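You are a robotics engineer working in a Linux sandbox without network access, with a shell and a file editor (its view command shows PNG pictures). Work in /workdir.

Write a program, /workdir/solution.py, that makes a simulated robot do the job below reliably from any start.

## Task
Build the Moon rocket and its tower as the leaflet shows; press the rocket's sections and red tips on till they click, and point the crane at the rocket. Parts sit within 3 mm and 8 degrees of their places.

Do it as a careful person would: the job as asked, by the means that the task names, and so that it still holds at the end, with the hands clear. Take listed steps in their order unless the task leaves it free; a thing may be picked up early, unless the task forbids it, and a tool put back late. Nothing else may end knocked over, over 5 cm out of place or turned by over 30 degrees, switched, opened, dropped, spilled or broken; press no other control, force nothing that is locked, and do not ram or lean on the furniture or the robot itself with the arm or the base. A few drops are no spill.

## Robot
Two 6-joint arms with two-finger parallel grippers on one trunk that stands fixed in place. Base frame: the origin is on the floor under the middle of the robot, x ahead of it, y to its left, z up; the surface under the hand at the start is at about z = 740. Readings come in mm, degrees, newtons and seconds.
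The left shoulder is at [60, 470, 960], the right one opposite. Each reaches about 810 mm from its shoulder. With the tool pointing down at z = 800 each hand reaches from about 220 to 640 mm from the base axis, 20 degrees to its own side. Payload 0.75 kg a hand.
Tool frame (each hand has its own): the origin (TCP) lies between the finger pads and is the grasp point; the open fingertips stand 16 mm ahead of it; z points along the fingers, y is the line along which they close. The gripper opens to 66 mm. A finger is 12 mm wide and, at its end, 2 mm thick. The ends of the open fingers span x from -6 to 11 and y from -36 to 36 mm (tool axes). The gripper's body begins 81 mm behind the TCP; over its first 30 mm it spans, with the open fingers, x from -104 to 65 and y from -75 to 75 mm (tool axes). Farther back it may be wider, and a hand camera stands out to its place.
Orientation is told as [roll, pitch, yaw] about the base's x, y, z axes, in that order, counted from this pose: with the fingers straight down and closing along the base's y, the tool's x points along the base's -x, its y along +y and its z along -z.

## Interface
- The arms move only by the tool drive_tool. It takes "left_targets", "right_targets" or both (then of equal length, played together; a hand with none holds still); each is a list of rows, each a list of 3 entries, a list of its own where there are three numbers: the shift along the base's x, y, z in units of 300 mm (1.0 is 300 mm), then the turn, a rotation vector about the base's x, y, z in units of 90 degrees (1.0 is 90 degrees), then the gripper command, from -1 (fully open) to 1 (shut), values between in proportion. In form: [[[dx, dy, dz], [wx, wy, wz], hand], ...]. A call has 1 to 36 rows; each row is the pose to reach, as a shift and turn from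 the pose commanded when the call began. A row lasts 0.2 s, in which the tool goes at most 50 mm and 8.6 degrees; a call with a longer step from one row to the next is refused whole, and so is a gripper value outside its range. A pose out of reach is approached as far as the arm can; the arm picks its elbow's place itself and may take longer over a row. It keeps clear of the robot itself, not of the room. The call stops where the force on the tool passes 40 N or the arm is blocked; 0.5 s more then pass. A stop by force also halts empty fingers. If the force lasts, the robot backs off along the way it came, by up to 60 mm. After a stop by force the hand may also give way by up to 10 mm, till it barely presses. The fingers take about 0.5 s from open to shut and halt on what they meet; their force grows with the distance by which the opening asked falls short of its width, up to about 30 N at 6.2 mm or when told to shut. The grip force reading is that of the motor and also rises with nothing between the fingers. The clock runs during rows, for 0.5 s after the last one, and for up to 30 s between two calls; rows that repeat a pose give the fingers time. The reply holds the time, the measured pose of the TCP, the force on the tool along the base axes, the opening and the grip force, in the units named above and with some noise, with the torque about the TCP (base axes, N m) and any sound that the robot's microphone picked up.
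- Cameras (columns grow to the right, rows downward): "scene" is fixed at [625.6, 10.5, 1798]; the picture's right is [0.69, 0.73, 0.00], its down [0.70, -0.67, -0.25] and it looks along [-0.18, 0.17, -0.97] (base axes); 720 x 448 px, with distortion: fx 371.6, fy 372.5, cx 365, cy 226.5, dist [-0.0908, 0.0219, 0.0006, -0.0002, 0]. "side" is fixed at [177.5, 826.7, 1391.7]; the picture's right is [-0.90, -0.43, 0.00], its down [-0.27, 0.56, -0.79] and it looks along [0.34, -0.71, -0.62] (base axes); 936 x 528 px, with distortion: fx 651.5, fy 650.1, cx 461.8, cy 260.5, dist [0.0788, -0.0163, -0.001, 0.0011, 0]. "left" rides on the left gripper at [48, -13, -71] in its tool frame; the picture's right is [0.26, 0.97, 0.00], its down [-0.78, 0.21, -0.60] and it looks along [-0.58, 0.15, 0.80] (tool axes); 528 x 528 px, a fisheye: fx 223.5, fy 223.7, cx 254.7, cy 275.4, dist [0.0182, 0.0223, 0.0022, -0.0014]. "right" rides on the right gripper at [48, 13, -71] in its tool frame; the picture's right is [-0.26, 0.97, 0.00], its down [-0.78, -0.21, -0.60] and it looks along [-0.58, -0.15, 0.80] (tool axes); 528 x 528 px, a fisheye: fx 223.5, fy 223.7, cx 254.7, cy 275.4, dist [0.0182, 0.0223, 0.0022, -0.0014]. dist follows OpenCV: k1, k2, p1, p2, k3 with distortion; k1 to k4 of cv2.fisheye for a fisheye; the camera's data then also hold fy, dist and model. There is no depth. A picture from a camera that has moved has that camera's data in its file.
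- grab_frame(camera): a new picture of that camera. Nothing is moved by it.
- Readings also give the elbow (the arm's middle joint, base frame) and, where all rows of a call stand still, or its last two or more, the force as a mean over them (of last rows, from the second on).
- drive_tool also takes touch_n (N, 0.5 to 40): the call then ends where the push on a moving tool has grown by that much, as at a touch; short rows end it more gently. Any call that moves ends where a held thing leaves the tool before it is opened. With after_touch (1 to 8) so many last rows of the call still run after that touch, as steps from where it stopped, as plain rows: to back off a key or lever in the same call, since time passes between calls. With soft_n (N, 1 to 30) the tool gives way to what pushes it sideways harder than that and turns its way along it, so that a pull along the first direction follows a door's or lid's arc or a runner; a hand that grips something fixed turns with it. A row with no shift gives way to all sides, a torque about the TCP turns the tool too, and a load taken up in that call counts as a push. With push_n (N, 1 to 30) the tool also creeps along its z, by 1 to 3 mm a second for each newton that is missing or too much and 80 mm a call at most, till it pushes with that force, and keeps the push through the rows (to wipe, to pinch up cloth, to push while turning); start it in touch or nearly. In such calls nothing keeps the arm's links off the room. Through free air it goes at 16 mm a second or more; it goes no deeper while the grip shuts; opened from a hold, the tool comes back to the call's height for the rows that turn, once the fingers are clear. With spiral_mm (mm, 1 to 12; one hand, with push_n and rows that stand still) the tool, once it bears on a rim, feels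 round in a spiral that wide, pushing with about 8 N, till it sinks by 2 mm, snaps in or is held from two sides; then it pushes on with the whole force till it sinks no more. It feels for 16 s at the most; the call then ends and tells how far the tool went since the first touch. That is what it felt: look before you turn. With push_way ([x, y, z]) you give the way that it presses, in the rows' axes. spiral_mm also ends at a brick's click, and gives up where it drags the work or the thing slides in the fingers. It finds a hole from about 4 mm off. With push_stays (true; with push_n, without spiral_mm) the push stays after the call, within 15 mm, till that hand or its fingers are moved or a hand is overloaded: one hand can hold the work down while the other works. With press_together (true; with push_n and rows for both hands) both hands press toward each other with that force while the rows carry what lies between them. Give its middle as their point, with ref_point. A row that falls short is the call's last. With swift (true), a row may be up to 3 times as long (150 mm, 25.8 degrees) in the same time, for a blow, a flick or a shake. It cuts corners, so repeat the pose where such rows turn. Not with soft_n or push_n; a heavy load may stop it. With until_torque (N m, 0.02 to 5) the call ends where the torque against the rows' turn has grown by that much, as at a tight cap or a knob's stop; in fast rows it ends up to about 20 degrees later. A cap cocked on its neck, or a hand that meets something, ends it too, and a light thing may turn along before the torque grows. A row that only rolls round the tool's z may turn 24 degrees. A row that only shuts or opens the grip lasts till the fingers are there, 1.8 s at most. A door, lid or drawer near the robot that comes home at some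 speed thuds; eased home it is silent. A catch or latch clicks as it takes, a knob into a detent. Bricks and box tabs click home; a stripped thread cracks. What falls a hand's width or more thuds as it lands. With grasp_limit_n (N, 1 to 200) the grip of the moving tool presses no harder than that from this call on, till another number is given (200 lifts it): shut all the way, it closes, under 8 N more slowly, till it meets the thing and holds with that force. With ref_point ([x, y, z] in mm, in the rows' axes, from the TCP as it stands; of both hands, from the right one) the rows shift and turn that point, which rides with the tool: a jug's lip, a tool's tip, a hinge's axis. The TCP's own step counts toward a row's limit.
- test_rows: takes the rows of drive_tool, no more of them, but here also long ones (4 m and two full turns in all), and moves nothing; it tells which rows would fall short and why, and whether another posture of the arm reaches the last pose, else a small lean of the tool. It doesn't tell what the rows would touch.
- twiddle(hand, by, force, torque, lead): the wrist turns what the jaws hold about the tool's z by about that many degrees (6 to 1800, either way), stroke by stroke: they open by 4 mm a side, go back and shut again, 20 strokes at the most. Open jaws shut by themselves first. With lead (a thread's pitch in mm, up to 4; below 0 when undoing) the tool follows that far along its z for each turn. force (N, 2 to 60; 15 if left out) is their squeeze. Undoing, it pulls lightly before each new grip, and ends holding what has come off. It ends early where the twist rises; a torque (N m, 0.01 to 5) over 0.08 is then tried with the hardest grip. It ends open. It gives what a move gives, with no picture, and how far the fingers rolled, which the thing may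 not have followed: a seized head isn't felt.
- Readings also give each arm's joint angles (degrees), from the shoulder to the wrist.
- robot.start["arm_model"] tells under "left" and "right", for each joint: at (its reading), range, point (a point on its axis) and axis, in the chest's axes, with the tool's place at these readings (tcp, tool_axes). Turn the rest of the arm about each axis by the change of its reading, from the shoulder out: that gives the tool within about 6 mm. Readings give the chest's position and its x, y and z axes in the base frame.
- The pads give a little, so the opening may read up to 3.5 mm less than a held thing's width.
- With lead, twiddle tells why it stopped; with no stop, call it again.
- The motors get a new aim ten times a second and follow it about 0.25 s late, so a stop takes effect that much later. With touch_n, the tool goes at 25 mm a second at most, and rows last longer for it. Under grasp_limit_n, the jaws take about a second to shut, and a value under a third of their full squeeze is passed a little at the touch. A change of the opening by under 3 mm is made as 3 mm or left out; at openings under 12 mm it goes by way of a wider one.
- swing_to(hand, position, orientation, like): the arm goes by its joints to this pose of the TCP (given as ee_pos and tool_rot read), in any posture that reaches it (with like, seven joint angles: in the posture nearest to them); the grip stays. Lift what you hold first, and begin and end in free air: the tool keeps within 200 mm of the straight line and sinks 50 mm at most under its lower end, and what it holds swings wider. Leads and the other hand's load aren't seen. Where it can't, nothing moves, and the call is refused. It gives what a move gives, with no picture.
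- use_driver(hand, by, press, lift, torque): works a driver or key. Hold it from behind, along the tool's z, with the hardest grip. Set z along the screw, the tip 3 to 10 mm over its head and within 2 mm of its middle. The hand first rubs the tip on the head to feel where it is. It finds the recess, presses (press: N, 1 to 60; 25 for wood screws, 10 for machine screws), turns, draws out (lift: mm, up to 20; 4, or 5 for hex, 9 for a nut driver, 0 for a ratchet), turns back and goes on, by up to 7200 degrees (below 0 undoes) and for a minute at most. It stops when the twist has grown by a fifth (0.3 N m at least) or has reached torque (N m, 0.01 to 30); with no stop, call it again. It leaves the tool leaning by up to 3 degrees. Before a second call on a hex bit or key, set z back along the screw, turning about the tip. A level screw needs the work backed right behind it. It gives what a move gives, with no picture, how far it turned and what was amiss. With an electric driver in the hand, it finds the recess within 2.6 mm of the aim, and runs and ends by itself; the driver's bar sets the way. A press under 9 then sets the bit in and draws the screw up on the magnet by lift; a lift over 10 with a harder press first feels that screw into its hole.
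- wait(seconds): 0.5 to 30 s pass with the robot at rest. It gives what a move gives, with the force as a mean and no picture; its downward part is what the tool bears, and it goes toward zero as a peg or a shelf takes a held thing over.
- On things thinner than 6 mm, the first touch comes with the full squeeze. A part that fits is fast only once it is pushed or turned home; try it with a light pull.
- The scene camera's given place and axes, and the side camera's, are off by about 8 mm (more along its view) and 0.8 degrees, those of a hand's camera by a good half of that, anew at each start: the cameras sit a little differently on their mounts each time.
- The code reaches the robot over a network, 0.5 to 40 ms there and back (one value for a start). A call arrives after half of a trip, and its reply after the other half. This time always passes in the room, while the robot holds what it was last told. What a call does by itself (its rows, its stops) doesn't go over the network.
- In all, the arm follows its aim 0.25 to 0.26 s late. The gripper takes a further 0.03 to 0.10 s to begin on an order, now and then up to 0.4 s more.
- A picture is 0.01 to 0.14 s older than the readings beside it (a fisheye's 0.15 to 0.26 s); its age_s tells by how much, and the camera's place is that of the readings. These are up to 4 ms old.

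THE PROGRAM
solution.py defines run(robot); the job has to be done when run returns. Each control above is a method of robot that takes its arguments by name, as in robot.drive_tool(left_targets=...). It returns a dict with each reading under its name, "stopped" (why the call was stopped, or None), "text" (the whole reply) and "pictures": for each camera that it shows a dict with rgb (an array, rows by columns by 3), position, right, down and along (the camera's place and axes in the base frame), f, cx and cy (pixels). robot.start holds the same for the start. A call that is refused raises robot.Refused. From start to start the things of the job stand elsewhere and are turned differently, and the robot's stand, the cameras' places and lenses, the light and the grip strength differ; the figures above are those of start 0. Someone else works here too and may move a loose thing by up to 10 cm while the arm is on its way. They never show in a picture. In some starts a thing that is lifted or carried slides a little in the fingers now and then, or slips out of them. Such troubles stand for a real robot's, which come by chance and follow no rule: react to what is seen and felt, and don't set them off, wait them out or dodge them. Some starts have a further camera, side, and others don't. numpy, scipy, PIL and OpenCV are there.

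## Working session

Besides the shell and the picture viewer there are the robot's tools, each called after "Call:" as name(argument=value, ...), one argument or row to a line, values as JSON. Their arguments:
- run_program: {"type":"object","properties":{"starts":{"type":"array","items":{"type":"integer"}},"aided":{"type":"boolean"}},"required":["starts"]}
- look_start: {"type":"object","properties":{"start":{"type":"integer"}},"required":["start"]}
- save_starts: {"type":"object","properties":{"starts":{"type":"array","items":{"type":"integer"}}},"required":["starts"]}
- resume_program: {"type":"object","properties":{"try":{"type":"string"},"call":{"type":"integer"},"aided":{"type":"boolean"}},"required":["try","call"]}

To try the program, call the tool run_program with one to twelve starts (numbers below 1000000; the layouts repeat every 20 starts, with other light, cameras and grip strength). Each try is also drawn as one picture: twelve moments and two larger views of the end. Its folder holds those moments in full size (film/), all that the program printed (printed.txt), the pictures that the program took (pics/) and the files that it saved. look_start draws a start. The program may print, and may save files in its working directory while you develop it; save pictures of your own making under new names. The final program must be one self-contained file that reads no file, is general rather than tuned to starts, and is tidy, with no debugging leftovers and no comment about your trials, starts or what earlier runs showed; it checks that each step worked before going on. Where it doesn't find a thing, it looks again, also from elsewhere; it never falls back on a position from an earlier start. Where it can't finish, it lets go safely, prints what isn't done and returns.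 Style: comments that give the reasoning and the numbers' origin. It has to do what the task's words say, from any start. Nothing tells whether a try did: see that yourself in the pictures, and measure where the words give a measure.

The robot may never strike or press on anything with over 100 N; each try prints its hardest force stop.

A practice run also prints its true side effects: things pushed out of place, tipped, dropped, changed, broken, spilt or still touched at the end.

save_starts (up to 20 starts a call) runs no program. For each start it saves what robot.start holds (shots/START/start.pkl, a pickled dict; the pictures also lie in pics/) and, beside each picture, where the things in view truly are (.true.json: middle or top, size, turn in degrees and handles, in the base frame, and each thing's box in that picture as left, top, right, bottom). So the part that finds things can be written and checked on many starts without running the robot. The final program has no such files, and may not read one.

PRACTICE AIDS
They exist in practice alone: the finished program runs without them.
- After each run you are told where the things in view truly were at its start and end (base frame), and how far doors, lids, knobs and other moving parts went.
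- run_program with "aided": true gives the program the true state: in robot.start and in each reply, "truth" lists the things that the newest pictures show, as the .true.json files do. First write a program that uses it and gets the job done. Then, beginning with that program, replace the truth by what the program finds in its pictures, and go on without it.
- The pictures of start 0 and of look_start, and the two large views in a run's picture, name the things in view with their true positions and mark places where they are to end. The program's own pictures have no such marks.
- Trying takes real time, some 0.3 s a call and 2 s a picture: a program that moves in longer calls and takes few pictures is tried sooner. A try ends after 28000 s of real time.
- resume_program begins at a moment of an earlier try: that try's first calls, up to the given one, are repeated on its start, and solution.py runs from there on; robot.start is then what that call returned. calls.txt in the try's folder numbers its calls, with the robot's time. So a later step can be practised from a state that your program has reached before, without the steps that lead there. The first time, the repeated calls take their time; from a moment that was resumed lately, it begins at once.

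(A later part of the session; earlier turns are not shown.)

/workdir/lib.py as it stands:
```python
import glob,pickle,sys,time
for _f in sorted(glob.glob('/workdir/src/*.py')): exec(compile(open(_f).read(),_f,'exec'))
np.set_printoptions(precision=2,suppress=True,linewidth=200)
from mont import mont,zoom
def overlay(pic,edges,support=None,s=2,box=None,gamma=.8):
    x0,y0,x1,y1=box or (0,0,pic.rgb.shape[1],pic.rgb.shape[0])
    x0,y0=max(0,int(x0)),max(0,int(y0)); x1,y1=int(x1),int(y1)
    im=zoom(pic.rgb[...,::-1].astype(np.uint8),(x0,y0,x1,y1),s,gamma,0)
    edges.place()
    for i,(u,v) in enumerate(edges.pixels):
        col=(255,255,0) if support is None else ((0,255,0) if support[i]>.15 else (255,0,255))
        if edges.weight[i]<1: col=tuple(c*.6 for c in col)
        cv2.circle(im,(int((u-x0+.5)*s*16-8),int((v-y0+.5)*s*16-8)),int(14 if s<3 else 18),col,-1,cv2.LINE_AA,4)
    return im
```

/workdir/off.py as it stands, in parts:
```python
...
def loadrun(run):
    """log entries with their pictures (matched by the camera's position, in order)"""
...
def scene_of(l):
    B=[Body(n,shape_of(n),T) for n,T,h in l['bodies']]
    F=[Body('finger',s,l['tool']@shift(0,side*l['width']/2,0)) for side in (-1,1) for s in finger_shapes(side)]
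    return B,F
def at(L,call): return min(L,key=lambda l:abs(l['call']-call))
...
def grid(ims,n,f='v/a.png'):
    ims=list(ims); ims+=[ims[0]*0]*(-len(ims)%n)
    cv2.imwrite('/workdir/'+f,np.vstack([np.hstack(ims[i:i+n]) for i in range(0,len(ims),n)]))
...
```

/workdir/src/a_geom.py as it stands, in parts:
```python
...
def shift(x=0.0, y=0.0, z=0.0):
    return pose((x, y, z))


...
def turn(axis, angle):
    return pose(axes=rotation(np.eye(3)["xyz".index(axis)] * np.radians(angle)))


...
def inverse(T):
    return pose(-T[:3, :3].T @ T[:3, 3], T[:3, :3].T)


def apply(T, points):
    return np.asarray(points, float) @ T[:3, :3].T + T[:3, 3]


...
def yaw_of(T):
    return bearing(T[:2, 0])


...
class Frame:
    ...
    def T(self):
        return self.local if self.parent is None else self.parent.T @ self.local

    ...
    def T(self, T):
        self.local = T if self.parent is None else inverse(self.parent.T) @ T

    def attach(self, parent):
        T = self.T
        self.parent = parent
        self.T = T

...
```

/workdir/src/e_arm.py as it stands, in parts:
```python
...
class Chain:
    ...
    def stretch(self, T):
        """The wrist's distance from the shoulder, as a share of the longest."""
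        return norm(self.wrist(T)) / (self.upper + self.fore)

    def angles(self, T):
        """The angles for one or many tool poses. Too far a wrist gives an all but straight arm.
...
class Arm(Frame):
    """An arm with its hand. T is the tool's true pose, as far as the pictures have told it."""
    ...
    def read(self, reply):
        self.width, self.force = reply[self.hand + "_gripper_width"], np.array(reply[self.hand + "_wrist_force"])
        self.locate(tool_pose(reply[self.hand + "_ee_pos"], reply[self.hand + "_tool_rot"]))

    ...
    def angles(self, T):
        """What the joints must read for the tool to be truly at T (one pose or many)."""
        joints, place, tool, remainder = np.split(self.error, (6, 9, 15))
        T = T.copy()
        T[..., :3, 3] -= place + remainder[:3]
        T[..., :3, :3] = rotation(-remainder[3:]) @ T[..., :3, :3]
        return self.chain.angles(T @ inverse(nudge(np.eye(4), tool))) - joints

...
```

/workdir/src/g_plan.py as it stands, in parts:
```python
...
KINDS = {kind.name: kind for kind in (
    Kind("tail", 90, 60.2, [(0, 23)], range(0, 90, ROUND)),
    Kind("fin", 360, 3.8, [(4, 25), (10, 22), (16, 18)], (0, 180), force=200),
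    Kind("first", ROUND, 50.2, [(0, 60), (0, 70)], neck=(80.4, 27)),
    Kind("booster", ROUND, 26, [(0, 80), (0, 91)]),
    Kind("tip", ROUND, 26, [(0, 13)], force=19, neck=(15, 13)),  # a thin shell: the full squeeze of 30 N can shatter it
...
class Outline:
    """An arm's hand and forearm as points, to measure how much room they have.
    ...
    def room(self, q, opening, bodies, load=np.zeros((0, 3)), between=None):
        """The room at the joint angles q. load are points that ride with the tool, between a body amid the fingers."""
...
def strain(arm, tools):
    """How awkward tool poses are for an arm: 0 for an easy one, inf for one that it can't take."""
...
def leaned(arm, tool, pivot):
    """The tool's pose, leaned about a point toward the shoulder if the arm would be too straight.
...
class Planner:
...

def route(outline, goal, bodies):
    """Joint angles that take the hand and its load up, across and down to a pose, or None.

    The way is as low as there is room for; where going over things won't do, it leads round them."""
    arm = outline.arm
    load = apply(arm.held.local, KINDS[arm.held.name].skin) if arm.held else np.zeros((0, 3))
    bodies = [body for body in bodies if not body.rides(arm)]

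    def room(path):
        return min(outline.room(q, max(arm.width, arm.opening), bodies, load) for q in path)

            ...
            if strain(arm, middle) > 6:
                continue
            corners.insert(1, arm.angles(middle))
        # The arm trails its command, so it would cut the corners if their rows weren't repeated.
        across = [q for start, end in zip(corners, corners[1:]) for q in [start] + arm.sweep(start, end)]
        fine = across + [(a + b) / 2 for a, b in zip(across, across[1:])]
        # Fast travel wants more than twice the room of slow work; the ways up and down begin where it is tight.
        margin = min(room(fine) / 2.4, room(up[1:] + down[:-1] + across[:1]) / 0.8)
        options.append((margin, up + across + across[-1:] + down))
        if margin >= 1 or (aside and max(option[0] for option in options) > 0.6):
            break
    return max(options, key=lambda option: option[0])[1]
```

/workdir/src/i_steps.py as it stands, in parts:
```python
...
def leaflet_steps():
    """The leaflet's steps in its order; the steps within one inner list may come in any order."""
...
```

```bash
cd /workdir && sed -n "284,322p;498,584p" runs/038_start83/log.txt | cut -c1-210; cat off.py | head -60
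```

```text
 224   476 TAKE booster [477. 171. 744.] lean 0 left tilt 12 grip [ 0.  0. 80.] to booster
 225   481  travel left [478. 171. 898.] [1.9 1.1 2.4] q [-35.  29.  81.  -1.  59.   8.] bias [-0.   0.1 -0.   0.   0.   0. ]
 226   481   look g 0.82/108 p 0.81/242 arm [1.9 0.5 0.2] | booster 0.84/100 [ 0.2 -1.4  0.   0.   0.  -0. ]  
 227   483   move [-0.6 -0.8 -0.2]  F [1.  0.4 1.7]
 228   483   look g 0.81/105 p 0.77/236 arm [-0.3 -0.2 -0.2] | booster 0.86/153 [-0.1  0.4  0.   0.   0.  -0. ]  
 229   486   move [ 0.6 -0.4  1.4]  F [1.4 0.2 2.4]
 230   486   look g 0.79/108 p 0.72/137 arm [-0.2  0.1  0.2] | booster 0.77/230 [-0.2  0.   0.   0.   0.   0. ]  
 231   487   move [ 0.6 -0.2 -0. ]  F [ 0.8 -0.5  2.1]
 232   489   grip 0 -> 24.5 22.2 [-1.1  0.2 -1.2]
 233   491   move [-2.1  0.5 -2.1]  F [ 0.3  0.  -2.2]
 234   491   look g 0.88/109 p 0.74/183 arm [ 0.3 -0.2 -0.2] | booster 0.76/234 [ 0.1  0.2 -0.1 -0.1  0.2  0. ]  
 234   491  MOUNT
 235   495  travel left [400.  23. 884.] [-1.7 -1.2  2.8] q [-52.  39.  66.  -3.  64.  21.] bias [ 0.1  0.2 -0.1 -0.1  0.1  0. ]
 236   495   look g 0.94/65 p 0.91/320 arm [0.5 0.  0.3] | booster 0.59/225 [ 0.1 -0.2  0.1  0.1  0.1 -0. ] part [ 0.1  5.4 39.8 -0.1 -0.5  0.1] 
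 237   497   move [ 0.7  1.  -1.5] part [ 0.4  8.2 14.4  0.1  0.2 -0.1] F [ 0.3 -1.   1.3]
 238   497   look g 0.95/63 p 0.84/331 arm [-0.1 -0.  -0.3] | booster 0.65/229 [-0.   0.  -0.5 -0.2 -0.2  0. ] part [ 0.5  8.4 14.3  0.   0.3 -0.1] 
 239   499   move [-0.2 -0.1 -0.7] part [-0.2  0.3 14.7  0.3  0.  -0.1] F [-4.6  6.1 -0.2]
 240   501   move [-0.1 -0.3  0.6] part [-0.  -0.3  6.5  0.  -0.1 -0.1] F [-0.9  0.6  2. ]
 241   502   move [-0.1 -0.4  1. ] part [-0.1 -0.4  1.  -0.   0.  -0.1] F [-0.1  0.4  0.8]
 242   502   look g 0.97/39 p 0.78/358 arm [0.5 0.1 0. ] | booster 0.63/231 [ 0.1 -0.1 -0.3  0.  -0.  -0. ] part [ 0.5 -0.3  0.9 -0.1  0.1 -0. ] 
 243   504   grip 42.0 -> 41.4 0.1 [-0.3 -0.   0. ]
 244   506   move [-1.1  0.2 -2.1]  F [-0.1 -0.2 -2.9]
 244   506  CONFIRM
 245   506   look g 0.97/59 b 1.00/10 p 0.93/335 arm [-0.1  0.4  0.1] | booster 0.55/173 [-0.2 -0.4 -0.2  0.1 -0.1  0. ]  
 245   506 TAKE booster [479. 228. 744.] lean 0 left tilt 24 grip [ 0.  0. 91.] to booster
 246   511  travel left [479. 229. 898.] [0.6 2.7 1.5] q [-25.  18. 101. -16.  41.  38.] bias [-0.1  0.1 -0.2 -0.   0.1  0. ]
 247   511   look g 0.49/132 p 0.89/166 arm [ 0.2 -0.1 -0.2] | booster 0.90/141 [-1.   1.3  0.   0.   0.  -0. ]  
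 248   513   move [ 0.2 -1.3  1.7]  F [ 0.4 -0.5  0.9]
 249   513   look g 0.45/131 p 0.84/148 arm [-0.3  0.2  0.2] | booster 0.87/200 [0.  0.5 0.  0.  0.  0. ]  
 250   514   move [ 0.3 -1.5  1.6]  F [ 1.8 -1.9 -0.3]
 251   517   move [-0.2  0.3 -0.1]  F [ 1.6 -0.7  3. ]
 252   517   look g 0.86/135 p 0.93/80 arm [-0.   0.1  0. ] | booster 0.81/241 [ 0. -0.  0.  0.  0.  0.]  
 253   519   grip 0 -> 24.6 21.3 [ 0.4  0.5 -0.6]
 254   521   move [-2.6 -0.7 -2.2]  F [ 0.1 -0.3 -2.9]
 255   521   look g 0.71/136 p 0.69/124 arm [-0.   0.1 -0.2] | booster 0.82/236 [ 0.2 -1.5 -0.3  0.9  0.1 -0.4]  
 255   521  MOUNT
 255       MISHAP there is no room on the way
 255   521  PUT_AWAY
 255   521  SET_DOWN
 384   814  ALIGN [ 0.1  0.6 -0.1] [0. 0. 0.]
           FIND booster 0.82 [485. 226. 744.] yaw 0 lean 0 views 3 cpu 0.2
 384   814 TAKE booster [485. 226. 744.] lean 0 left tilt 34 grip [ 0.  0. 91.] to booster
 385   823  travel left [484. 228. 898.] [ 1.4 -0.7  1.4] q [-19.  21. 100. -39.  45.  77.] bias [ 0.   0.1  0.1  0.2  0.1 -0.1]
 386   823   look g 0.90/101 MOVED[-2.1 -0.7  0.2] p 0.95/146 arm [ 0.3  0.6 -1. ] | booster 0.90/192 [2.4 0.8 0.  0.  0.  0. ]  
 387   825   move [ 0.  -0.6  0.9]  F [ 0.  -0.4  2.1]
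 388   825   look g 0.95/112 p 0.87/122 arm [-0.1  0.   0.1] | booster 0.90/217 [0.1 0.1 0.  0.  0.  0. ]  
 389   827   move [-1.   0.6 -0.2]  F [ 0.8 -1.2  1.4]
 390   827   look g 0.93/117 p 0.77/79 arm [ 0.2  0.1 -0.1] | booster 0.86/247 [0.1 0.1 0.  0.  0.  0. ]  
 391   829   grip 0 -> 24.6 21.9 [-0.1  0.  -1.3]
 392   831   move [-1.2  0.4 -3.9]  F [ 0.   0.8 -3.2]
 393   831   look g 0.86/117 p 0.79/120 arm [-0.2 -0.2  0.1] | booster 0.89/237 [-0.8 -0.   0.3 -0.  -0.4  0. ]  
 393   831  MOUNT
 394   839  travel left [400. -77. 895.] [-1.7 -2.1  1.4] q [-53.  48.  53. -23.  54.  44.] bias [ 0.2  0.  -0.  -0.1  0.2  0.2]
 395   839   look b 0.96/71 p 0.91/111 arm [ 0.9 -0.8 -0.3] | booster 0.72/153 [ 0.2  0.1  0.  -0.   0.2  0. ] part [ 0.1 -9.8 37.8  0.1 -0.3 -0.3] 
 396   841   move [ 1.5  0.7 -0.9] part [ 1.4 -6.3 15.   0.   0.  -0.2] F [ 1.9 -1.7  1.8]
 397   841   look b 1.00/39 p 0.78/82 arm [-0.2 -0.3 -0.7] | booster 0.72/103 [-1.   0.   0.8  0.  -0.5 -0. ] part [ 1.4 -8.2 13.9 -0.6  0.1 -0.2] 
 398   842   move [1.1 0.1 0.9] part [ 1.1  0.  16.3 -0.  -0.   0. ] F [ 5.  -7.7 -2.4]
 399   843   move [ 0.9  0.8 -1.4] part [ 0.8  0.7 14.  -0.   0.   0.2] F [ 3.8 -4.4 -0.7]
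 400   844   move [-0.8  0.1  1.4] part [-1.4  0.5 16.8  0.2  0.3  0. ] F [-2.6  4.  -1.1]
 401   846   move [ 0.2 -0.7  3.6] part [ 0.3 -1.4  9.5 -0.4 -0.1  0.1] F [ 1.6 -1.3  1.9]
 402   848     bear 4 trim [0. 0.] off [-0.1 -0.5  9.3 -0.3  0.  -0.1] F [-0.1  0.1  0.8] w 24.6
 403   849     bear 8 trim [0.1 0.4] off [-0.4 -0.3  9.1  0.1 -0.3 -0.2] F [-0.6  1.2  3.7] w 24.6
 404   850     bear 0 trim [0. 0.] off [-0.3 -0.2  9.8  0.1 -0.1  0. ] F [-0.9  1.7 -0.3] w 24.6
 405   855   stir 1.2 part [ 0.1  0.2  9.   0.2 -0.3 -0.4] F [-2.5  3.9  4.9]
 406   856     bear 4 trim [0. 0.] off [-0.2  0.   9.1  0.4 -0.2 -0.1] F [ 0.6 -1.3  2.1] w 24.6
 407   858     bear 8 trim [ 0.2 -0. ] off [-0.1 -0.4  8.7  0.1 -0.3 -0.1] F [ 3.1 -3.2  5.5] w 24.6
 408   859     bear 0 trim [0. 0.] off [ 0.  -0.8 10.3  0.2 -0.2 -0.2] F [ 1.4 -1.   0.5] w 24.6
 409   861   move [-1.1  0.5 -2.6] part [-1.4  0.9 15.3  0.2  0.1 -0.2] F [ 0.1 -2.2 -3.2]
 410   861   look b 0.97/37 p 0.91/139 arm [-0.3 -0.5 -0.5] | booster 0.72/102 [-1.9  0.   1.2 -0.  -1.2  0. ] part [-1.2 -1.7 14.6 -0.9  0.2 -0.3] 
 411   862   move [-1.8 -1.1 -0. ] part [-2.  -0.2 15.4 -0.3  0.1 -0.1] F [-2.1  2.1 -1.9]
 412   863   move [-1.  -1.2  0.9] part [-0.9  0.1 16.3 -0.1 -0.1 -0. ] F [-4.4  5.6  1.3]
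 413   864   move [-0.4 -0.   0.8] part [-0.2  1.7 16.1  0.2 -0.1 -0.1] F [-4.8  4.9  0.4]
 414   866   move [ 0.1 -0.7  4.7] part [ 0.4  0.2 10.6 -0.3 -0.1  0.2] F [ 0.1 -1.2  3.5]
 415   867     bear 4 trim [0. 0.] off [-0.4 -0.5 10.1 -0.1 -0.2  0.3] F [-0.3 -0.5  1.9] w 24.6
 416   869     bear 8 trim [0.3 0.4] off [-0.4 -0.1 10.4 -0.1 -0.2 -0. ] F [ 3.2 -4.2  5.3] w 24.6
 417   870     bear 0 trim [0. 0.] off [-0.9 -0.  10.8 -0.  -0.1 -0.2] F [-2.1  2.8  0. ] w 24.6
 418   875   stir 1.2 part [-0.5  1.7  9.6  0.3 -0.1 -0.2] F [-1.8  2.1  4.6]
 419   876     bear 4 trim [0. 0.] off [-0.6 -0.2  9.8  0.3 -0.1 -0.2] F [-1.1  1.7  2.1] w 24.6
 420   878     bear 8 trim [0.5 0.2] off [-0.4 -0.7  9.4 -0.  -0.3 -0.1] F [ 5.  -7.4  7.3] w 24.6
 421   879     bear 8 trim [0.8 0.8] off [-0.4 -0.6  9.5 -0.  -0.3 -0.2] F [ 5.3 -6.1  6.8] w 24.6
 422   880     bear 8 trim [1.1 1.3] off [-0.4 -0.6  9.5 -0.  -0.3 -0.2] F [ 4.5 -6.1  5.6] w 24.6
 423   882     bear 0 trim [0. 0.] off [-0.6 -0.3  9.9  0.1 -0.1 -0. ] F [-2.2  1.5 -0.6] w 24.6
 424   887   stir 2.2 part [-0.1  2.   9.5  0.2 -0.3 -0.2] F [ 1.2 -0.2  4.8]
 425   888     bear 4 trim [0. 0.] off [-0.8  0.4  9.7  0.3 -0.2 -0.4] F [-0.3  0.6  1.7] w 24.6
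 426   889     bear 4 trim [ 0.6 -0.3] off [-0.8  0.4  9.8  0.4 -0.1 -0.4] F [-2.7  4.9 -1. ] w 24.6
 427   890     bear 4 trim [ 1.3 -0.6] off [-0.8  0.4  9.8  0.4 -0.1 -0.4] F [-3.7  4.5 -0.3] w 24.6
 428   892     bear 8 trim [ 2.  -0.9] off [-0.8  0.1  9.3  0.4  0.  -0.5] F [-3.4  3.4  3.5] w 24.6
 429   893     bear 8 trim [ 2.6 -0.9] off [-0.7  0.1  9.2  0.4  0.  -0.6] F [-3.6  3.4  4.8] w 24.6
 430   894     bear 8 trim [ 3.2 -1. ] off [-0.5 -0.3  8.5  0.5  0.1 -0.6] F [-4.1  4.4  4.9] w 24.6
 431   896     bear 0 trim [0. 0.] off [ 0.6 -1.9  8.2 -0.2  0.1 -0. ] F [ 5.2 -6.1  1.8] w 24.6
 432   897   move [ 0.4 -3.7  6.2] part [ 0.6 -4.3  6.3 -1.2 -0.1  0.2] F [ 3.6 -6.1  8. ]
 433   899     bear 4 trim [0. 0.] off [-0.3 -2.6  6.3 -0.7 -0.2  0.2] F [ 2.  -3.7  4.4] w 24.6
 434   900     bear 4 trim [0.2 2.1] off [-0.4 -2.2  6.7 -0.6 -0.2  0.2] F [ 5.5 -9.2  2.3] w 24.6
 435   901     bear 4 trim [0.6 3.5] off [-0.8 -1.6  6.9 -0.6 -0.2  0.2] F [ 6.  -9.9  3. ] w 24.6
 436   903     bear 8 trim [1.2 3.5] off [-0.9 -1.   7.  -0.5 -0.3 -0.2] F [ 4.8 -7.9  4.5] w 24.6
 437   904     bear 8 trim [1.9 3.5] off [-0.9 -0.9  7.  -0.5 -0.3 -0.2] F [ 4.8 -7.8  5.1] w 24.6
 438   905     bear 8 trim [2.7 3.5] off [-0.9 -0.8  7.  -0.5 -0.3 -0.2] F [ 0.9 -2.8  4.9] w 24.6
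 439   907     bear 12 trim [3.4 3.5] off [-1.3  0.7  7.4 -0.  -0.2 -0.5] F [-1.7 -1.7  7.4] w 24.6
 440   908     bear 12 trim [3.5 3. ] off [-1.3  0.6  7.4  0.1 -0.2 -0.6] F [-2.2 -0.2  8.3] w 24.6
 441   909     bear 12 trim [3.5 2.5] off [-1.3  0.6  7.4  0.1 -0.2 -0.5] F [-1.1 -0.5  7.9] w 24.6
 442   911     bear 16 trim [3.5 2.1] off [-1.   0.1  7.   0.2  0.1 -0.8] F [ 0.4 -2.7 11.5] w 24.6
 443   912     bear 16 trim [3.5 2. ] off [-1.   0.1  6.9  0.2  0.1 -0.8] F [ 1.  -2.2 12.3] w 24.6
 444   913     bear 16 trim [3.5 2. ] off [-1.   0.1  6.9  0.2  0.1 -0.8] F [ 0.5 -3.5 11.7] w 24.6
 445   915     bear 8 trim [1.8 1. ] off [-0.9 -0.8  6.4  0.2 -0.1 -0.3] F [ 2.3 -4.   6.3] w 24.6
 446   916     bear 0 trim [0. 0.] off [-0.9 -1.3  6.5 -0.   0.1 -0.1] F [ 1.3 -1.6  0.5] w 24.6
 447   918   move [-0.9  0.4 -2.1] part [-1.   2.5 15.8  0.4  0.1 -0.2] F [-0.7 -0.5 -3. ]
 448   918   look b 0.95/36 p 0.88/159 arm [ 0.1 -0.   0.1] | booster 0.80/103 [-2.2  0.1  1.3 -0.1 -2.   0. ] part [-0.5 -0.1 15.8 -1.5  0.  -0.3] 
 449   919   move [ 0.2  1.2 -1. ] part [ 0.3 -0.1 14.4  0.1 -0.1  0.1] F [-5.3  7.7 -0.7]
 450   920   move [ 0.4  0.3 -0.4] part [ 0.6 -1.1 15.   0.  -0.1 -0. ] F [-6.8  7.6 -1.2]
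 451   922   move [ 0.4 -1.1  4.6] part [ 0.4 -3.  10.5 -0.3 -0.   0.1] F [-0.9  0.7  4. ]
 452   924     bear 4 trim [0. 0.] off [-0.1 -0.2  8.9  0.   0.   0. ] F [-1.2  0.1  1.4] w 24.6
 453   925     bear 8 trim [0.1 0.2] off [-0.6  1.1  6.4  0.2  0.   0. ] F [-1.   0.3  3.9] w 24.6
 454   926     bear 0 trim [0. 0.] off [-0.5  0.7  6.8  0.2  0.  -0.1] F [-1.6  3.3 -0.6] w 24.6
 455   928   move [ 0.1 -0.6  4.6] part [ 0.6 -2.7  4.6 -0.3 -0.3  0.1] F [ 0.6 -1.   3.7]
 456   929     bear 4 trim [0. 0.] off [-0.1 -0.3  4.3 -0.2 -0.2  0.1] F [ 0.6 -0.8  1.7] w 24.6
 457   930     bear 8 trim [0.  0.2] off [-0.3  0.3  4.4  0.  -0.2 -0.2] F [ 1.6 -2.9  2.6] w 24.6
 458   932     bear 12 trim [ 0.3 -0. ] off [-0.3  0.5  3.7  0.1 -0.2 -0.1] F [0.6 0.2 7.1] w 24.6
 459   933     bear 16 trim [ 0.5 -0.4] off [-0.4  0.3  3.3  0.1 -0.2 -0.3] F [ 2.4 -4.1 12.5] w 24.6
 460   934     bear 8 trim [ 0.4 -0.3] off [-0.5  0.4  3.4  0.2 -0.2 -0.3] F [0.  0.5 4.9] w 24.6
 461   936     bear 0 trim [0. 0.] off [-0.2 -0.4  4.4  0.1 -0.2  0. ] F [-0.1  0.8  0.3] w 24.6
 462   936   look b 0.94/35 p 0.91/128 arm [ 0.3 -0.2 -0.2] | booster 0.67/36 [ 0.1  0.1 -0.4 -0.  -0.3  0. ] part [ 0.5 -1.6  4.3 -0.2  0.1 -0. ] 
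 463   937   grip 42.0 -> 41.6 0.1 [-1.   0.4  0.2]
 464   940   move [ 0.4  1.3 -0.9]  F [-0.1  0.4 -1.9]
 464   940  CONFIRM
 465   940   look b 0.96/70 p 0.91/165 arm [0.3 0.1 0.3] | booster 0.83/80 [-0.8 -0.5 -2.3  0.1 -0.7 -0. ]  
 465   940 TAKE tip [428. 219. 759.] lean 100 left tilt -75 grip [ 0.  0. 13.] to red tip
from lib import *
def loadlog(run): return pickle.load(open(f'/workdir/runs/{run}/log.pkl','rb'))
def pic(l): p=Picture(l['pic']); p.T=l['T']; return p
def rect(p,T,x0,x1,z0,z1,s=5,face=True,gamma=.7,grid=10,y=0,plan=False):
    """picture on the plane through T's z axis that faces the camera (or its xz plane)"""
    if face: e=apply(inverse(T),p.T[:3,3]); T=T@turn('z',bearing(e)+90)
    X,Z=np.meshgrid(np.arange(x0,x1,1/s),np.arange(z1,z0,-1/s))
    uv=p.project(apply(T,np.stack([X,Z,X*0+y] if plan else [X,X*0+y,Z],-1))).astype(np.float32)
    im=cv2.remap(p.rgb[...,::-1],uv[...,0],uv[...,1],cv2.INTER_CUBIC); im=(255*np.clip(im/255,0,1)**gamma).astype(np.uint8)
    for x in range(-(-x0//grid)*grid,x1,grid):
        u=int((x-x0)*s); cv2.putText(im,str(x),(u-8,10),0,.35,(0,255,255))
        for z in range(-(-z0//grid)*grid,z1,grid): cv2.drawMarker(im,(u,int((z1-z)*s)),(255,255,0),0,4)
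    for z in range(-(-z0//grid)*grid,z1,grid): cv2.putText(im,str(z),(0,int((z1-z)*s)+3),0,.35,(0,255,255))
    return im
import json
def loadrun(run):
    """log entries with their pictures (matched by the camera's position, in order)"""
    L=pickle.load(open(f'/workdir/runs/{run}/log.pkl','rb'))
    J=[(f,json.load(open(f))) for f in sorted(glob.glob(f'/workdir/runs/{run}/pics/*.json'),key=lambda f:int(f.split('/')[-1].split('_')[0])) if not f.endswith('true.json')]
    J=[(f,j) for f,j in J if 'position' in j and ('left' in f.split('/')[-1] or 'right' in f.split('/')[-1])]; k=0
    for l in L:
        for i in list(range(k,len(J)))+list(range(k)):
            if norm(np.array(J[i][1]['position'])-l['pic']['position'])<.06: l['file']=J[i][0][:-5]+'.png'; k=i; break
        else: l['file']=None
    return L
def getpic(l):
    p=Picture({**l['pic'],'rgb':cv2.imread(l['file'])[...,::-1]}); p.T=l['T']; return p
def shape_of(n): return SHAPES[n] if n in SHAPES else pad_shape() if n=='pad' else tray_shape(n.split()[0])
def scene_of(l):
    B=[Body(n,shape_of(n),T) for n,T,h in l['bodies']]
    F=[Body('finger',s,l['tool']@shift(0,side*l['width']/2,0)) for side in (-1,1) for s in finger_shapes(side)]
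    return B,F
def at(L,call): return min(L,key=lambda l:abs(l['call']-call))
def crop(p,E,body,sup=None,size=420,m=25,plain=False):
    px=p.project(apply(body.T,np.vstack([s.corners for s in body.shape.solids]))); c=(px.min(0)+px.max(0))/2; r=int((px.max(0)-px.min(0)).max()/2+m)
    x0,y0=int(np.clip(c[0]-r,0,max(0,528-2*r))),int(np.clip(c[1]-r,0,max(0,528-2*r))); s=size/(2*r)
    im=cv2.resize((255*(p.rgb[y0:y0+2*r,x0:x0+2*r,::-1]/255)**.8).astype(np.uint8),(size,size),interpolation=cv2.INTER_CUBIC)
    if E is not None and not plain:
        E.place()
        for i,(u,v) in enumerate(E.pixels):
            col=(255,255,0) if sup is None else ((0,255,0) if sup[i]>.15 else (255,0,255))
            if E.weight[i]<1: col=tuple(c*.6 for c in col)
            cv2.circle(im,(int((u-x0+.5)*s*16-8),int((v-y0+.5)*s*16-8)),20,col,-1,cv2.LINE_AA,4)
    return im
def grid(ims,n,f='v/a.png'):
    ims=list(ims); ims+=[ims[0]*0]*(-len(ims)%n)
    cv2.imwrite('/workdir/'+f,np.vstack([np.hstack(ims[i:i+n]) for i in range(0,len(ims),n)]))
def load(f): return Picture({**json.load(open(f[:-4]+'.json')),'rgb':cv2.imread(f)[...,::-1]})
def gmap(v,n):
    g=v.gain[PAINT[n]].reshape(v.size); return (np.dstack([np.maximum(-g,0)*.6,np.maximum(g,0),np.maximum(g,0)])*255).astype(np.uint8)
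def show(L,call,names=None,size=528):
    l=at(L,call); p=getpic(l); B,F=scene_of(l); p.fingers=F
    W=[b for b in B if names is None or any(b.name.startswith(n) for n in names)]
    E=Edges(p,B,W); sup=agreement(E.search(3),np.zeros(len(E.owner)),0.7)[1]
    im=overlay(p,E,sup,s=size/528) if size!=528 else overlay(p,E,sup,s=1)
    cv2.putText(im,str(l['call']),(4,14),0,.5,(0,255,255)); return im
def showc(L,call,name,near=None,size=380,m=25,plain=False,also=()):
    l=at(L,call); p=getpic(l); B,F=scene_of(l); p.fingers=F
    C=[b for b in B if b.name==name]; b=min(C,key=lambda b:norm(b.T[:2,3]-(l['tool'][:2,3] if near is None else near)))
    E=Edges(p,B,[b]+[x for x in B if x.name in also]); sup=agreement(E.search(3),np.zeros(len(E.owner)),0.7)[1] if len(E.owner) else None
```

```bash
cd /workdir && export OMP_NUM_THREADS=1 && cat lib.py | head -30; ls shots | tr '\n' ' '; cat > t.py <<'EOF'
from off import *
L=loadrun('038_start83'); l=at(L,255)
start=pickle.load(open('shots/3/start.pkl','rb'))
arm=Arm('left',start); O=Outline(arm)
B,F=scene_of(l)
arm.q=arm.angles(l['tool']); arm.T=l['tool']; arm.width=24.6; arm.opening=0
held=[b for b,x in zip(B,l['bodies']) if x[2]=='left'][0]; held.attach(arm); arm.held=held
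pad=[b for b in B if b.name=='pad'][0]
print(pad.T[:3,3],yaw_of(pad.T), held.local.round(2))
st=leaflet_steps()[3][0]
for yaw in range(0,360,15):
    place=shift(0,0,st.entry+25)@pad.T@shift(st.aside)@st.local@turn('z',yaw)
    goal=leaned(arm,place@inverse(held.local),place[:3,3])
    s=strain(arm,goal)
    if s<10:
        load=apply(held.local,KINDS['booster'].skin); oth=[b for b in B if b is not held]
        print(yaw,'strain %.1f stretch %.3f'%(s,arm.chain.stretch(goal)),'room',O.room(arm.angles(goal),24.6,oth,load).round(2),O.room(arm.angles(goal),24.6,oth).round(2),'route',route(O,goal,B) is not None, np.degrees(arm.angles(goal)).round())
EOF
python t.py
```

```text
import glob,pickle,sys,time
for _f in sorted(glob.glob('/workdir/src/*.py')): exec(compile(open(_f).read(),_f,'exec'))
np.set_printoptions(precision=2,suppress=True,linewidth=200)
from mont import mont,zoom
def overlay(pic,edges,support=None,s=2,box=None,gamma=.8):
    x0,y0,x1,y1=box or (0,0,pic.rgb.shape[1],pic.rgb.shape[0])
    x0,y0=max(0,int(x0)),max(0,int(y0)); x1,y1=int(x1),int(y1)
    im=zoom(pic.rgb[...,::-1].astype(np.uint8),(x0,y0,x1,y1),s,gamma,0)
    edges.place()
    for i,(u,v) in enumerate(edges.pixels):
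        col=(255,255,0) if support is None else ((0,255,0) if support[i]>.15 else (255,0,255))
        if edges.weight[i]<1: col=tuple(c*.6 for c in col)
        cv2.circle(im,(int((u-x0+.5)*s*16-8),int((v-y0+.5)*s*16-8)),int(14 if s<3 else 18),col,-1,cv2.LINE_AA,4)
    return im
0 1 10 11 12 13 14 15 16 17 18 19 2 21 22 23 25 26 27 3 4 43 45 48 49 5 50 51 6 60 64 7 70 72 8 9 [399.83 -68.18 740.  ] 90.01791003735434 [[-0.91  0.01 -0.41 38.77]
 [ 0.    1.    0.02 -1.52]
 [ 0.41  0.02 -0.91 88.96]
 [ 0.    0.    0.    1.  ]]
150 strain 8.0 stretch 0.994 room 1.42 2.08 route False [-51.  62.  24. -23.  82.  70.]
165 strain 2.1 stretch 0.983 room 1.47 2.88 route False [-53.  57.  32. -19.  74.  55.]
180 strain 1.2 stretch 0.969 room 1.42 3.58 route False [-54.  53.  40. -14.  67.  39.]
195 strain 0.6 stretch 0.954 room 1.44 2.97 route False [-56.  50.  46.  -8.  61.  21.]
210 strain 0.4 stretch 0.949 room 1.44 2.52 route True [-58.  49.  48.   0.  59.   2.]
225 strain 0.6 stretch 0.955 room 1.61 2.06 route False [-61.  50.  46.   8.  61. -18.]
240 strain 1.3 stretch 0.971 room 1.49 1.77 route False [-63.  53.  39.  15.  68. -36.]
255 strain 2.1 stretch 0.983 room 1.42 1.51 route False [-64.  57.  32.  20.  74. -52.]
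```

```bash
cd /workdir && export OMP_NUM_THREADS=1 && python - <<'EOF'
exec(open('t.py').read().split('for yaw in range')[0])
place=shift(0,0,st.entry+25)@pad.T@shift(st.aside)@st.local@turn('z',180)
goal=leaned(arm,place@inverse(held.local),place[:3,3])
import inspect
src=open('src/g_plan.py').read(); src=src[src.index('def route('):]
src=src.replace("        options.append((margin,","        print(aside,extra,'fine %.2f up %.2f down %.2f'%(room(fine),room(up[1:]+across[:1]),room(down[:-1] or down)),(tops[1]-goal)[:3,3])\n        options.append((margin,")
exec(src)
route(O,goal,B)
print([(b.name,b.T[:3,3].round().tolist()) for b in B if b.name in('first','booster','tail')],arm.T[:3,3],goal[:3,3])
EOF
```

```text
[399.83 -68.18 740.  ] 90.01791003735434 [[-0.91  0.01 -0.41 38.77]
 [ 0.    1.    0.02 -1.52]
 [ 0.41  0.02 -0.91 88.96]
 [ 0.    0.    0.    1.  ]]
0 0 fine -1.25 up 7.30 down 1.42 [0. 0. 0.]
0 20 fine -1.96 up 7.32 down 2.32 [-2.19  3.04 20.  ]
0 45 fine -3.20 up 6.79 down 1.58 [-6.06  8.4  45.  ]
0 75 fine -0.58 up 7.30 down 0.45 [-11.64  16.12  75.  ]
0 110 fine 4.86 up 7.28 down -0.24 [-19.49  27.   110.  ]
0 150 fine 23.19 up 7.30 down -0.36 [-30.38  42.1  150.  ]
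0 200 fine 26.52 up 7.35 down -0.45 [-47.22  65.43 200.  ]
0 260 fine 29.36 up 7.35 down -0.74 [-73.07 101.25 260.  ]
0 320 fine 31.04 up 7.49 down -1.02 [-107.07  148.36  320.  ]
-130 0 fine -4.73 up 7.30 down 1.42 [0. 0. 0.]
-130 20 fine -4.80 up 7.32 down 2.32 [-2.19  3.04 20.  ]
-130 45 fine -3.51 up 6.79 down 1.58 [-6.06  8.4  45.  ]
-130 75 fine -0.28 up 7.30 down 0.45 [-11.64  16.12  75.  ]
-130 110 fine 4.86 up 7.28 down -0.24 [-19.49  27.   110.  ]
-130 150 fine 23.19 up 7.30 down -0.36 [-30.38  42.1  150.  ]
-130 200 fine 26.52 up 7.35 down -0.45 [-47.22  65.43 200.  ]
-130 260 fine 29.36 up 7.35 down -0.74 [-73.07 101.25 260.  ]
-130 320 fine 31.04 up 7.49 down -1.02 [-107.07  148.36  320.  ]
-240 0 fine 0.17 up 7.30 down 1.42 [0. 0. 0.]
-240 20 fine 0.01 up 7.32 down 2.32 [-2.19  3.04 20.  ]
-240 45 fine -0.21 up 6.79 down 1.58 [-6.06  8.4  45.  ]
-240 75 fine -0.20 up 7.30 down 0.45 [-11.64  16.12  75.  ]
-240 110 fine 4.86 up 7.28 down -0.24 [-19.49  27.   110.  ]
-240 150 fine 23.19 up 7.30 down -0.36 [-30.38  42.1  150.  ]
-240 200 fine 26.52 up 7.35 down -0.45 [-47.22  65.43 200.  ]
-240 260 fine 29.36 up 7.35 down -0.74 [-73.07 101.25 260.  ]
-240 320 fine 31.04 up 7.49 down -1.02 [-107.07  148.36  320.  ]
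[('tail', [400.0, -29.0, 761.0]), ('first', [400.0, -29.0, 795.0]), ('booster', [475.0, 229.0, 761.0]), ('booster', [400.0, 16.0, 762.0])] [475.82 231.17 858.39] [399.6  -78.36 895.94]
```

```bash
cd /workdir && sed -n "409,500p" runs/038_start83/log.txt | grep -E "FIND|SEARCH|ALIGN|MISHAP|missed" | cut -c1-160; echo; sed -n "1,101p" runs/038_start83/log.txt | grep -E "FIND|SEARCH|ALIGN|MISHAP|missed" | cut -c1-160
```

```text
 356   716  ALIGN [-2.  -1.  -0.6] [ 0.  -0.1  0.4]
           FIND second 0.79 [ 475. -254.  744.] yaw -3 lean 0 views 12 cpu 2.8
           FIND tower 0.90 [ 478. -331.  744.] yaw 0 lean 0 views 12 cpu 1.3
           FIND tower 0.85 [ 477. -390.  744.] yaw -0 lean 0 views 12 cpu 1.2
           FIND booster 0.49 [ 377. -338.  767.] yaw 124 lean 102 views 12 cpu 3.3
           FIND ring 0.95 [ 292. -252.  744.] yaw -5 lean 0 views 12 cpu 0.4
           FIND third 0.86 [ 384. -245.  744.] yaw -2 lean 0 views 12 cpu 0.5
           FIND crane 0.91 [ 384. -365.  744.] yaw -81 lean 0 views 12 cpu 2.4
           FIND tip 0.97 [381. 173. 744.] yaw 6 lean 0 views 12 cpu 0.4
           FIND tip 0.89 [428. 220. 761.] yaw 99 lean 104 views 12 cpu 2.5
           FIND capsule 0.88 [ 291. -327.  744.] yaw 1 lean 0 views 12 cpu 0.5
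           FIND escape 0.81 [ 291. -384.  744.] yaw -6 lean 0 views 12 cpu 0.3
           FIND booster 0.05 [ 244. -192.  851.] yaw 123 lean 172 views 12 cpu 3.4
           FIND tip 0.88 [428. 220. 760.] yaw 84 lean 103 views 12 cpu 2.4
 356   716  SEARCH
 364   762  ALIGN [-1.8  0.1 -0.7] [0. 0. 0.]
           FIND booster 0.00 views 4 cpu 1.0
           FIND booster 0.00 views 4 cpu 1.0
 370   778  ALIGN [-1.   0.8  0.1] [0. 0. 0.]
           FIND booster 0.60 [571. 189. 753.] yaw 166 lean 86 views 3 cpu 1.1
           FIND booster 0.73 [489. 225. 851.] yaw -58 lean 179 views 3 cpu 1.1
 370       MISHAP the booster can't be brought to its place by either hand
 370   778  SEARCH
 378   798  ALIGN [ 2.9  0.6 -0.2] [0. 0. 0.]
           FIND booster 0.45 [611. 303. 746.] yaw -41 lean 83 views 4 cpu 1.7
           FIND booster 0.45 [611. 303. 746.] yaw -68 lean 83 views 4 cpu 1.6
 384   814  ALIGN [ 0.1  0.6 -0.1] [0. 0. 0.]
           FIND booster 0.82 [485. 226. 744.] yaw 0 lean 0 views 3 cpu 0.2

           FIND leaflet 0.60 [630.  92. 740.] yaw 3 lean 0 views 1 cpu 0.4
           FIND green tray 0.89 [374. 253. 740.] yaw -2 lean 0 views 1 cpu 0.3
           FIND blue tray 0.89 [ 377. -309.  740.] yaw 1 lean 0 views 1 cpu 0.3
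           FIND pad 0.94 [392. -61. 740.] yaw 91 lean 0 views 1 cpu 0.4
  34    87  ALIGN [0.4 1.9 0.7] [0.7 1.  0. ]
           FIND first 0.52 [ 474. -253.  833.] yaw 23 lean 179 views 12 cpu 4.7
           FIND second 0.82 [ 474. -254.  744.] yaw -2 lean 0 views 12 cpu 0.7
           FIND tail 0.62 [386. 309. 744.] yaw 88 lean 0 views 12 cpu 6.9
           FIND tower 0.89 [ 477. -331.  744.] yaw 1 lean 0 views 12 cpu 1.4
           FIND tower 0.85 [ 477. -391.  744.] yaw -1 lean 0 views 12 cpu 1.4
           FIND booster 0.46 [ 376. -338.  766.] yaw 114 lean 101 views 12 cpu 4.2
           FIND booster 0.18 [ 284. -269.  851.] yaw -76 lean 178 views 12 cpu 4.0
           FIND ring 0.94 [ 291. -253.  744.] yaw -3 lean 0 views 12 cpu 0.5
           FIND third 0.86 [ 383. -245.  744.] yaw 4 lean 0 views 12 cpu 0.6
           FIND crane 0.91 [ 383. -365.  744.] yaw -81 lean 0 views 12 cpu 2.7
           FIND tip 0.97 [381. 173. 744.] yaw -8 lean 0 views 12 cpu 0.4
           FIND tip 0.87 [428. 220. 760.] yaw 77 lean 103 views 12 cpu 3.0
           FIND fin 0.92 [319. 300. 744.] yaw -92 lean 1 views 12 cpu 2.8
           FIND fin 0.87 [276. 301. 744.] yaw -92 lean 1 views 12 cpu 2.9
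           FIND fin 0.90 [316. 204. 744.] yaw -92 lean 0 views 12 cpu 2.8
           FIND fin 0.94 [273. 205. 744.] yaw -92 lean 0 views 12 cpu 2.7
           FIND capsule 0.87 [ 290. -327.  744.] yaw -3 lean 0 views 12 cpu 0.6
           FIND escape 0.79 [ 290. -385.  744.] yaw 2 lean 0 views 12 cpu 3.0
           FIND first 0.72 [479. 306. 744.] yaw -5 lean 0 views 12 cpu 3.8
           FIND booster 0.12 [ 239. -207.  744.] yaw -9 lean 0 views 12 cpu 3.7
           FIND booster 0.12 [ 244. -202.  744.] yaw -1 lean 0 views 12 cpu 3.8
           FIND tip 0.88 [428. 220. 760.] yaw 86 lean 103 views 12 cpu 2.8
  34    87  SEARCH
  42   133  ALIGN [0.2 0.2 0.4] [0. 0. 0.]
           FIND booster 0.42 [471. 316. 750.] yaw -11 lean 86 views 4 cpu 1.4
           FIND booster 0.46 [458. 293. 757.] yaw 129 lean 90 views 4 cpu 1.3
           FIND booster 0.46 [457. 293. 756.] yaw 40 lean 88 views 4 cpu 1.4
           FIND booster 0.43 [460. 301. 748.] yaw -25 lean 84 views 4 cpu 1.4
  48   152  ALIGN [-0.7  1.6 -0.2] [0. 0. 0.]
           FIND booster 0.45 [469. 447. 848.] yaw -76 lean 174 views 3 cpu 1.2
           FIND booster 0.48 [475. 446. 847.] yaw -2 lean 173 views 3 cpu 1.3
           FIND booster 0.48 [473. 445. 848.] yaw -71 lean 175 views 3 cpu 1.2
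           FIND booster 0.47 [470. 447. 847.] yaw -147 lean 173 views 3 cpu 1.2
  54   171  ALIGN [-0.5 -0.7 -0.5] [0. 0. 0.]
           FIND booster 0.32 [341.  28. 868.] yaw -75 lean 169 views 3 cpu 1.1
           FIND booster 0.34 [341.  28. 868.] yaw -75 lean 169 views 3 cpu 1.1
           FIND booster 0.34 [324.  26. 868.] yaw -71 lean 169 views 3 cpu 1.2
           FIND booster 0.34 [326.  26. 868.] yaw -67 lean 169 views 3 cpu 1.1
  60   190  ALIGN [ 2.   0.7 -0.5] [0. 0. 0.]
           FIND booster 0.69 [478. 230. 744.] yaw 4 lean 0 views 3 cpu 1.3
           FIND booster 0.80 [477. 168. 744.] yaw -1 lean 0 views 3 cpu 0.2
```

```bash
cd /workdir && export OMP_NUM_THREADS=1 && python - <<'EOF'
from off import *
L=loadrun('038_start83')
print([(l['call'],l['hand']) for l in L if l['call']<62])
ims=[]
for l in L:
    if l['call']<43 and l['hand']=='left':
        im=cv2.resize(cv2.imread(l['file']),(352,352),interpolation=cv2.INTER_AREA); cv2.putText(im,str(l['call']),(4,14),0,.5,(0,255,255)); ims.append(im)
grid(ims[2:10],4)
EOF
```

```text
[(9, 'right'), (11, 'right'), (13, 'right'), (15, 'right'), (17, 'right'), (19, 'right'), (24, 'left'), (26, 'left'), (28, 'left'), (30, 'left'), (32, 'left'), (34, 'left'), (36, 'left'), (38, 'left'), (40, 'left'), (42, 'left'), (44, 'left'), (46, 'left'), (48, 'left'), (50, 'left'), (52, 'left'), (54, 'left'), (56, 'left'), (58, 'left'), (60, 'left')]
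```

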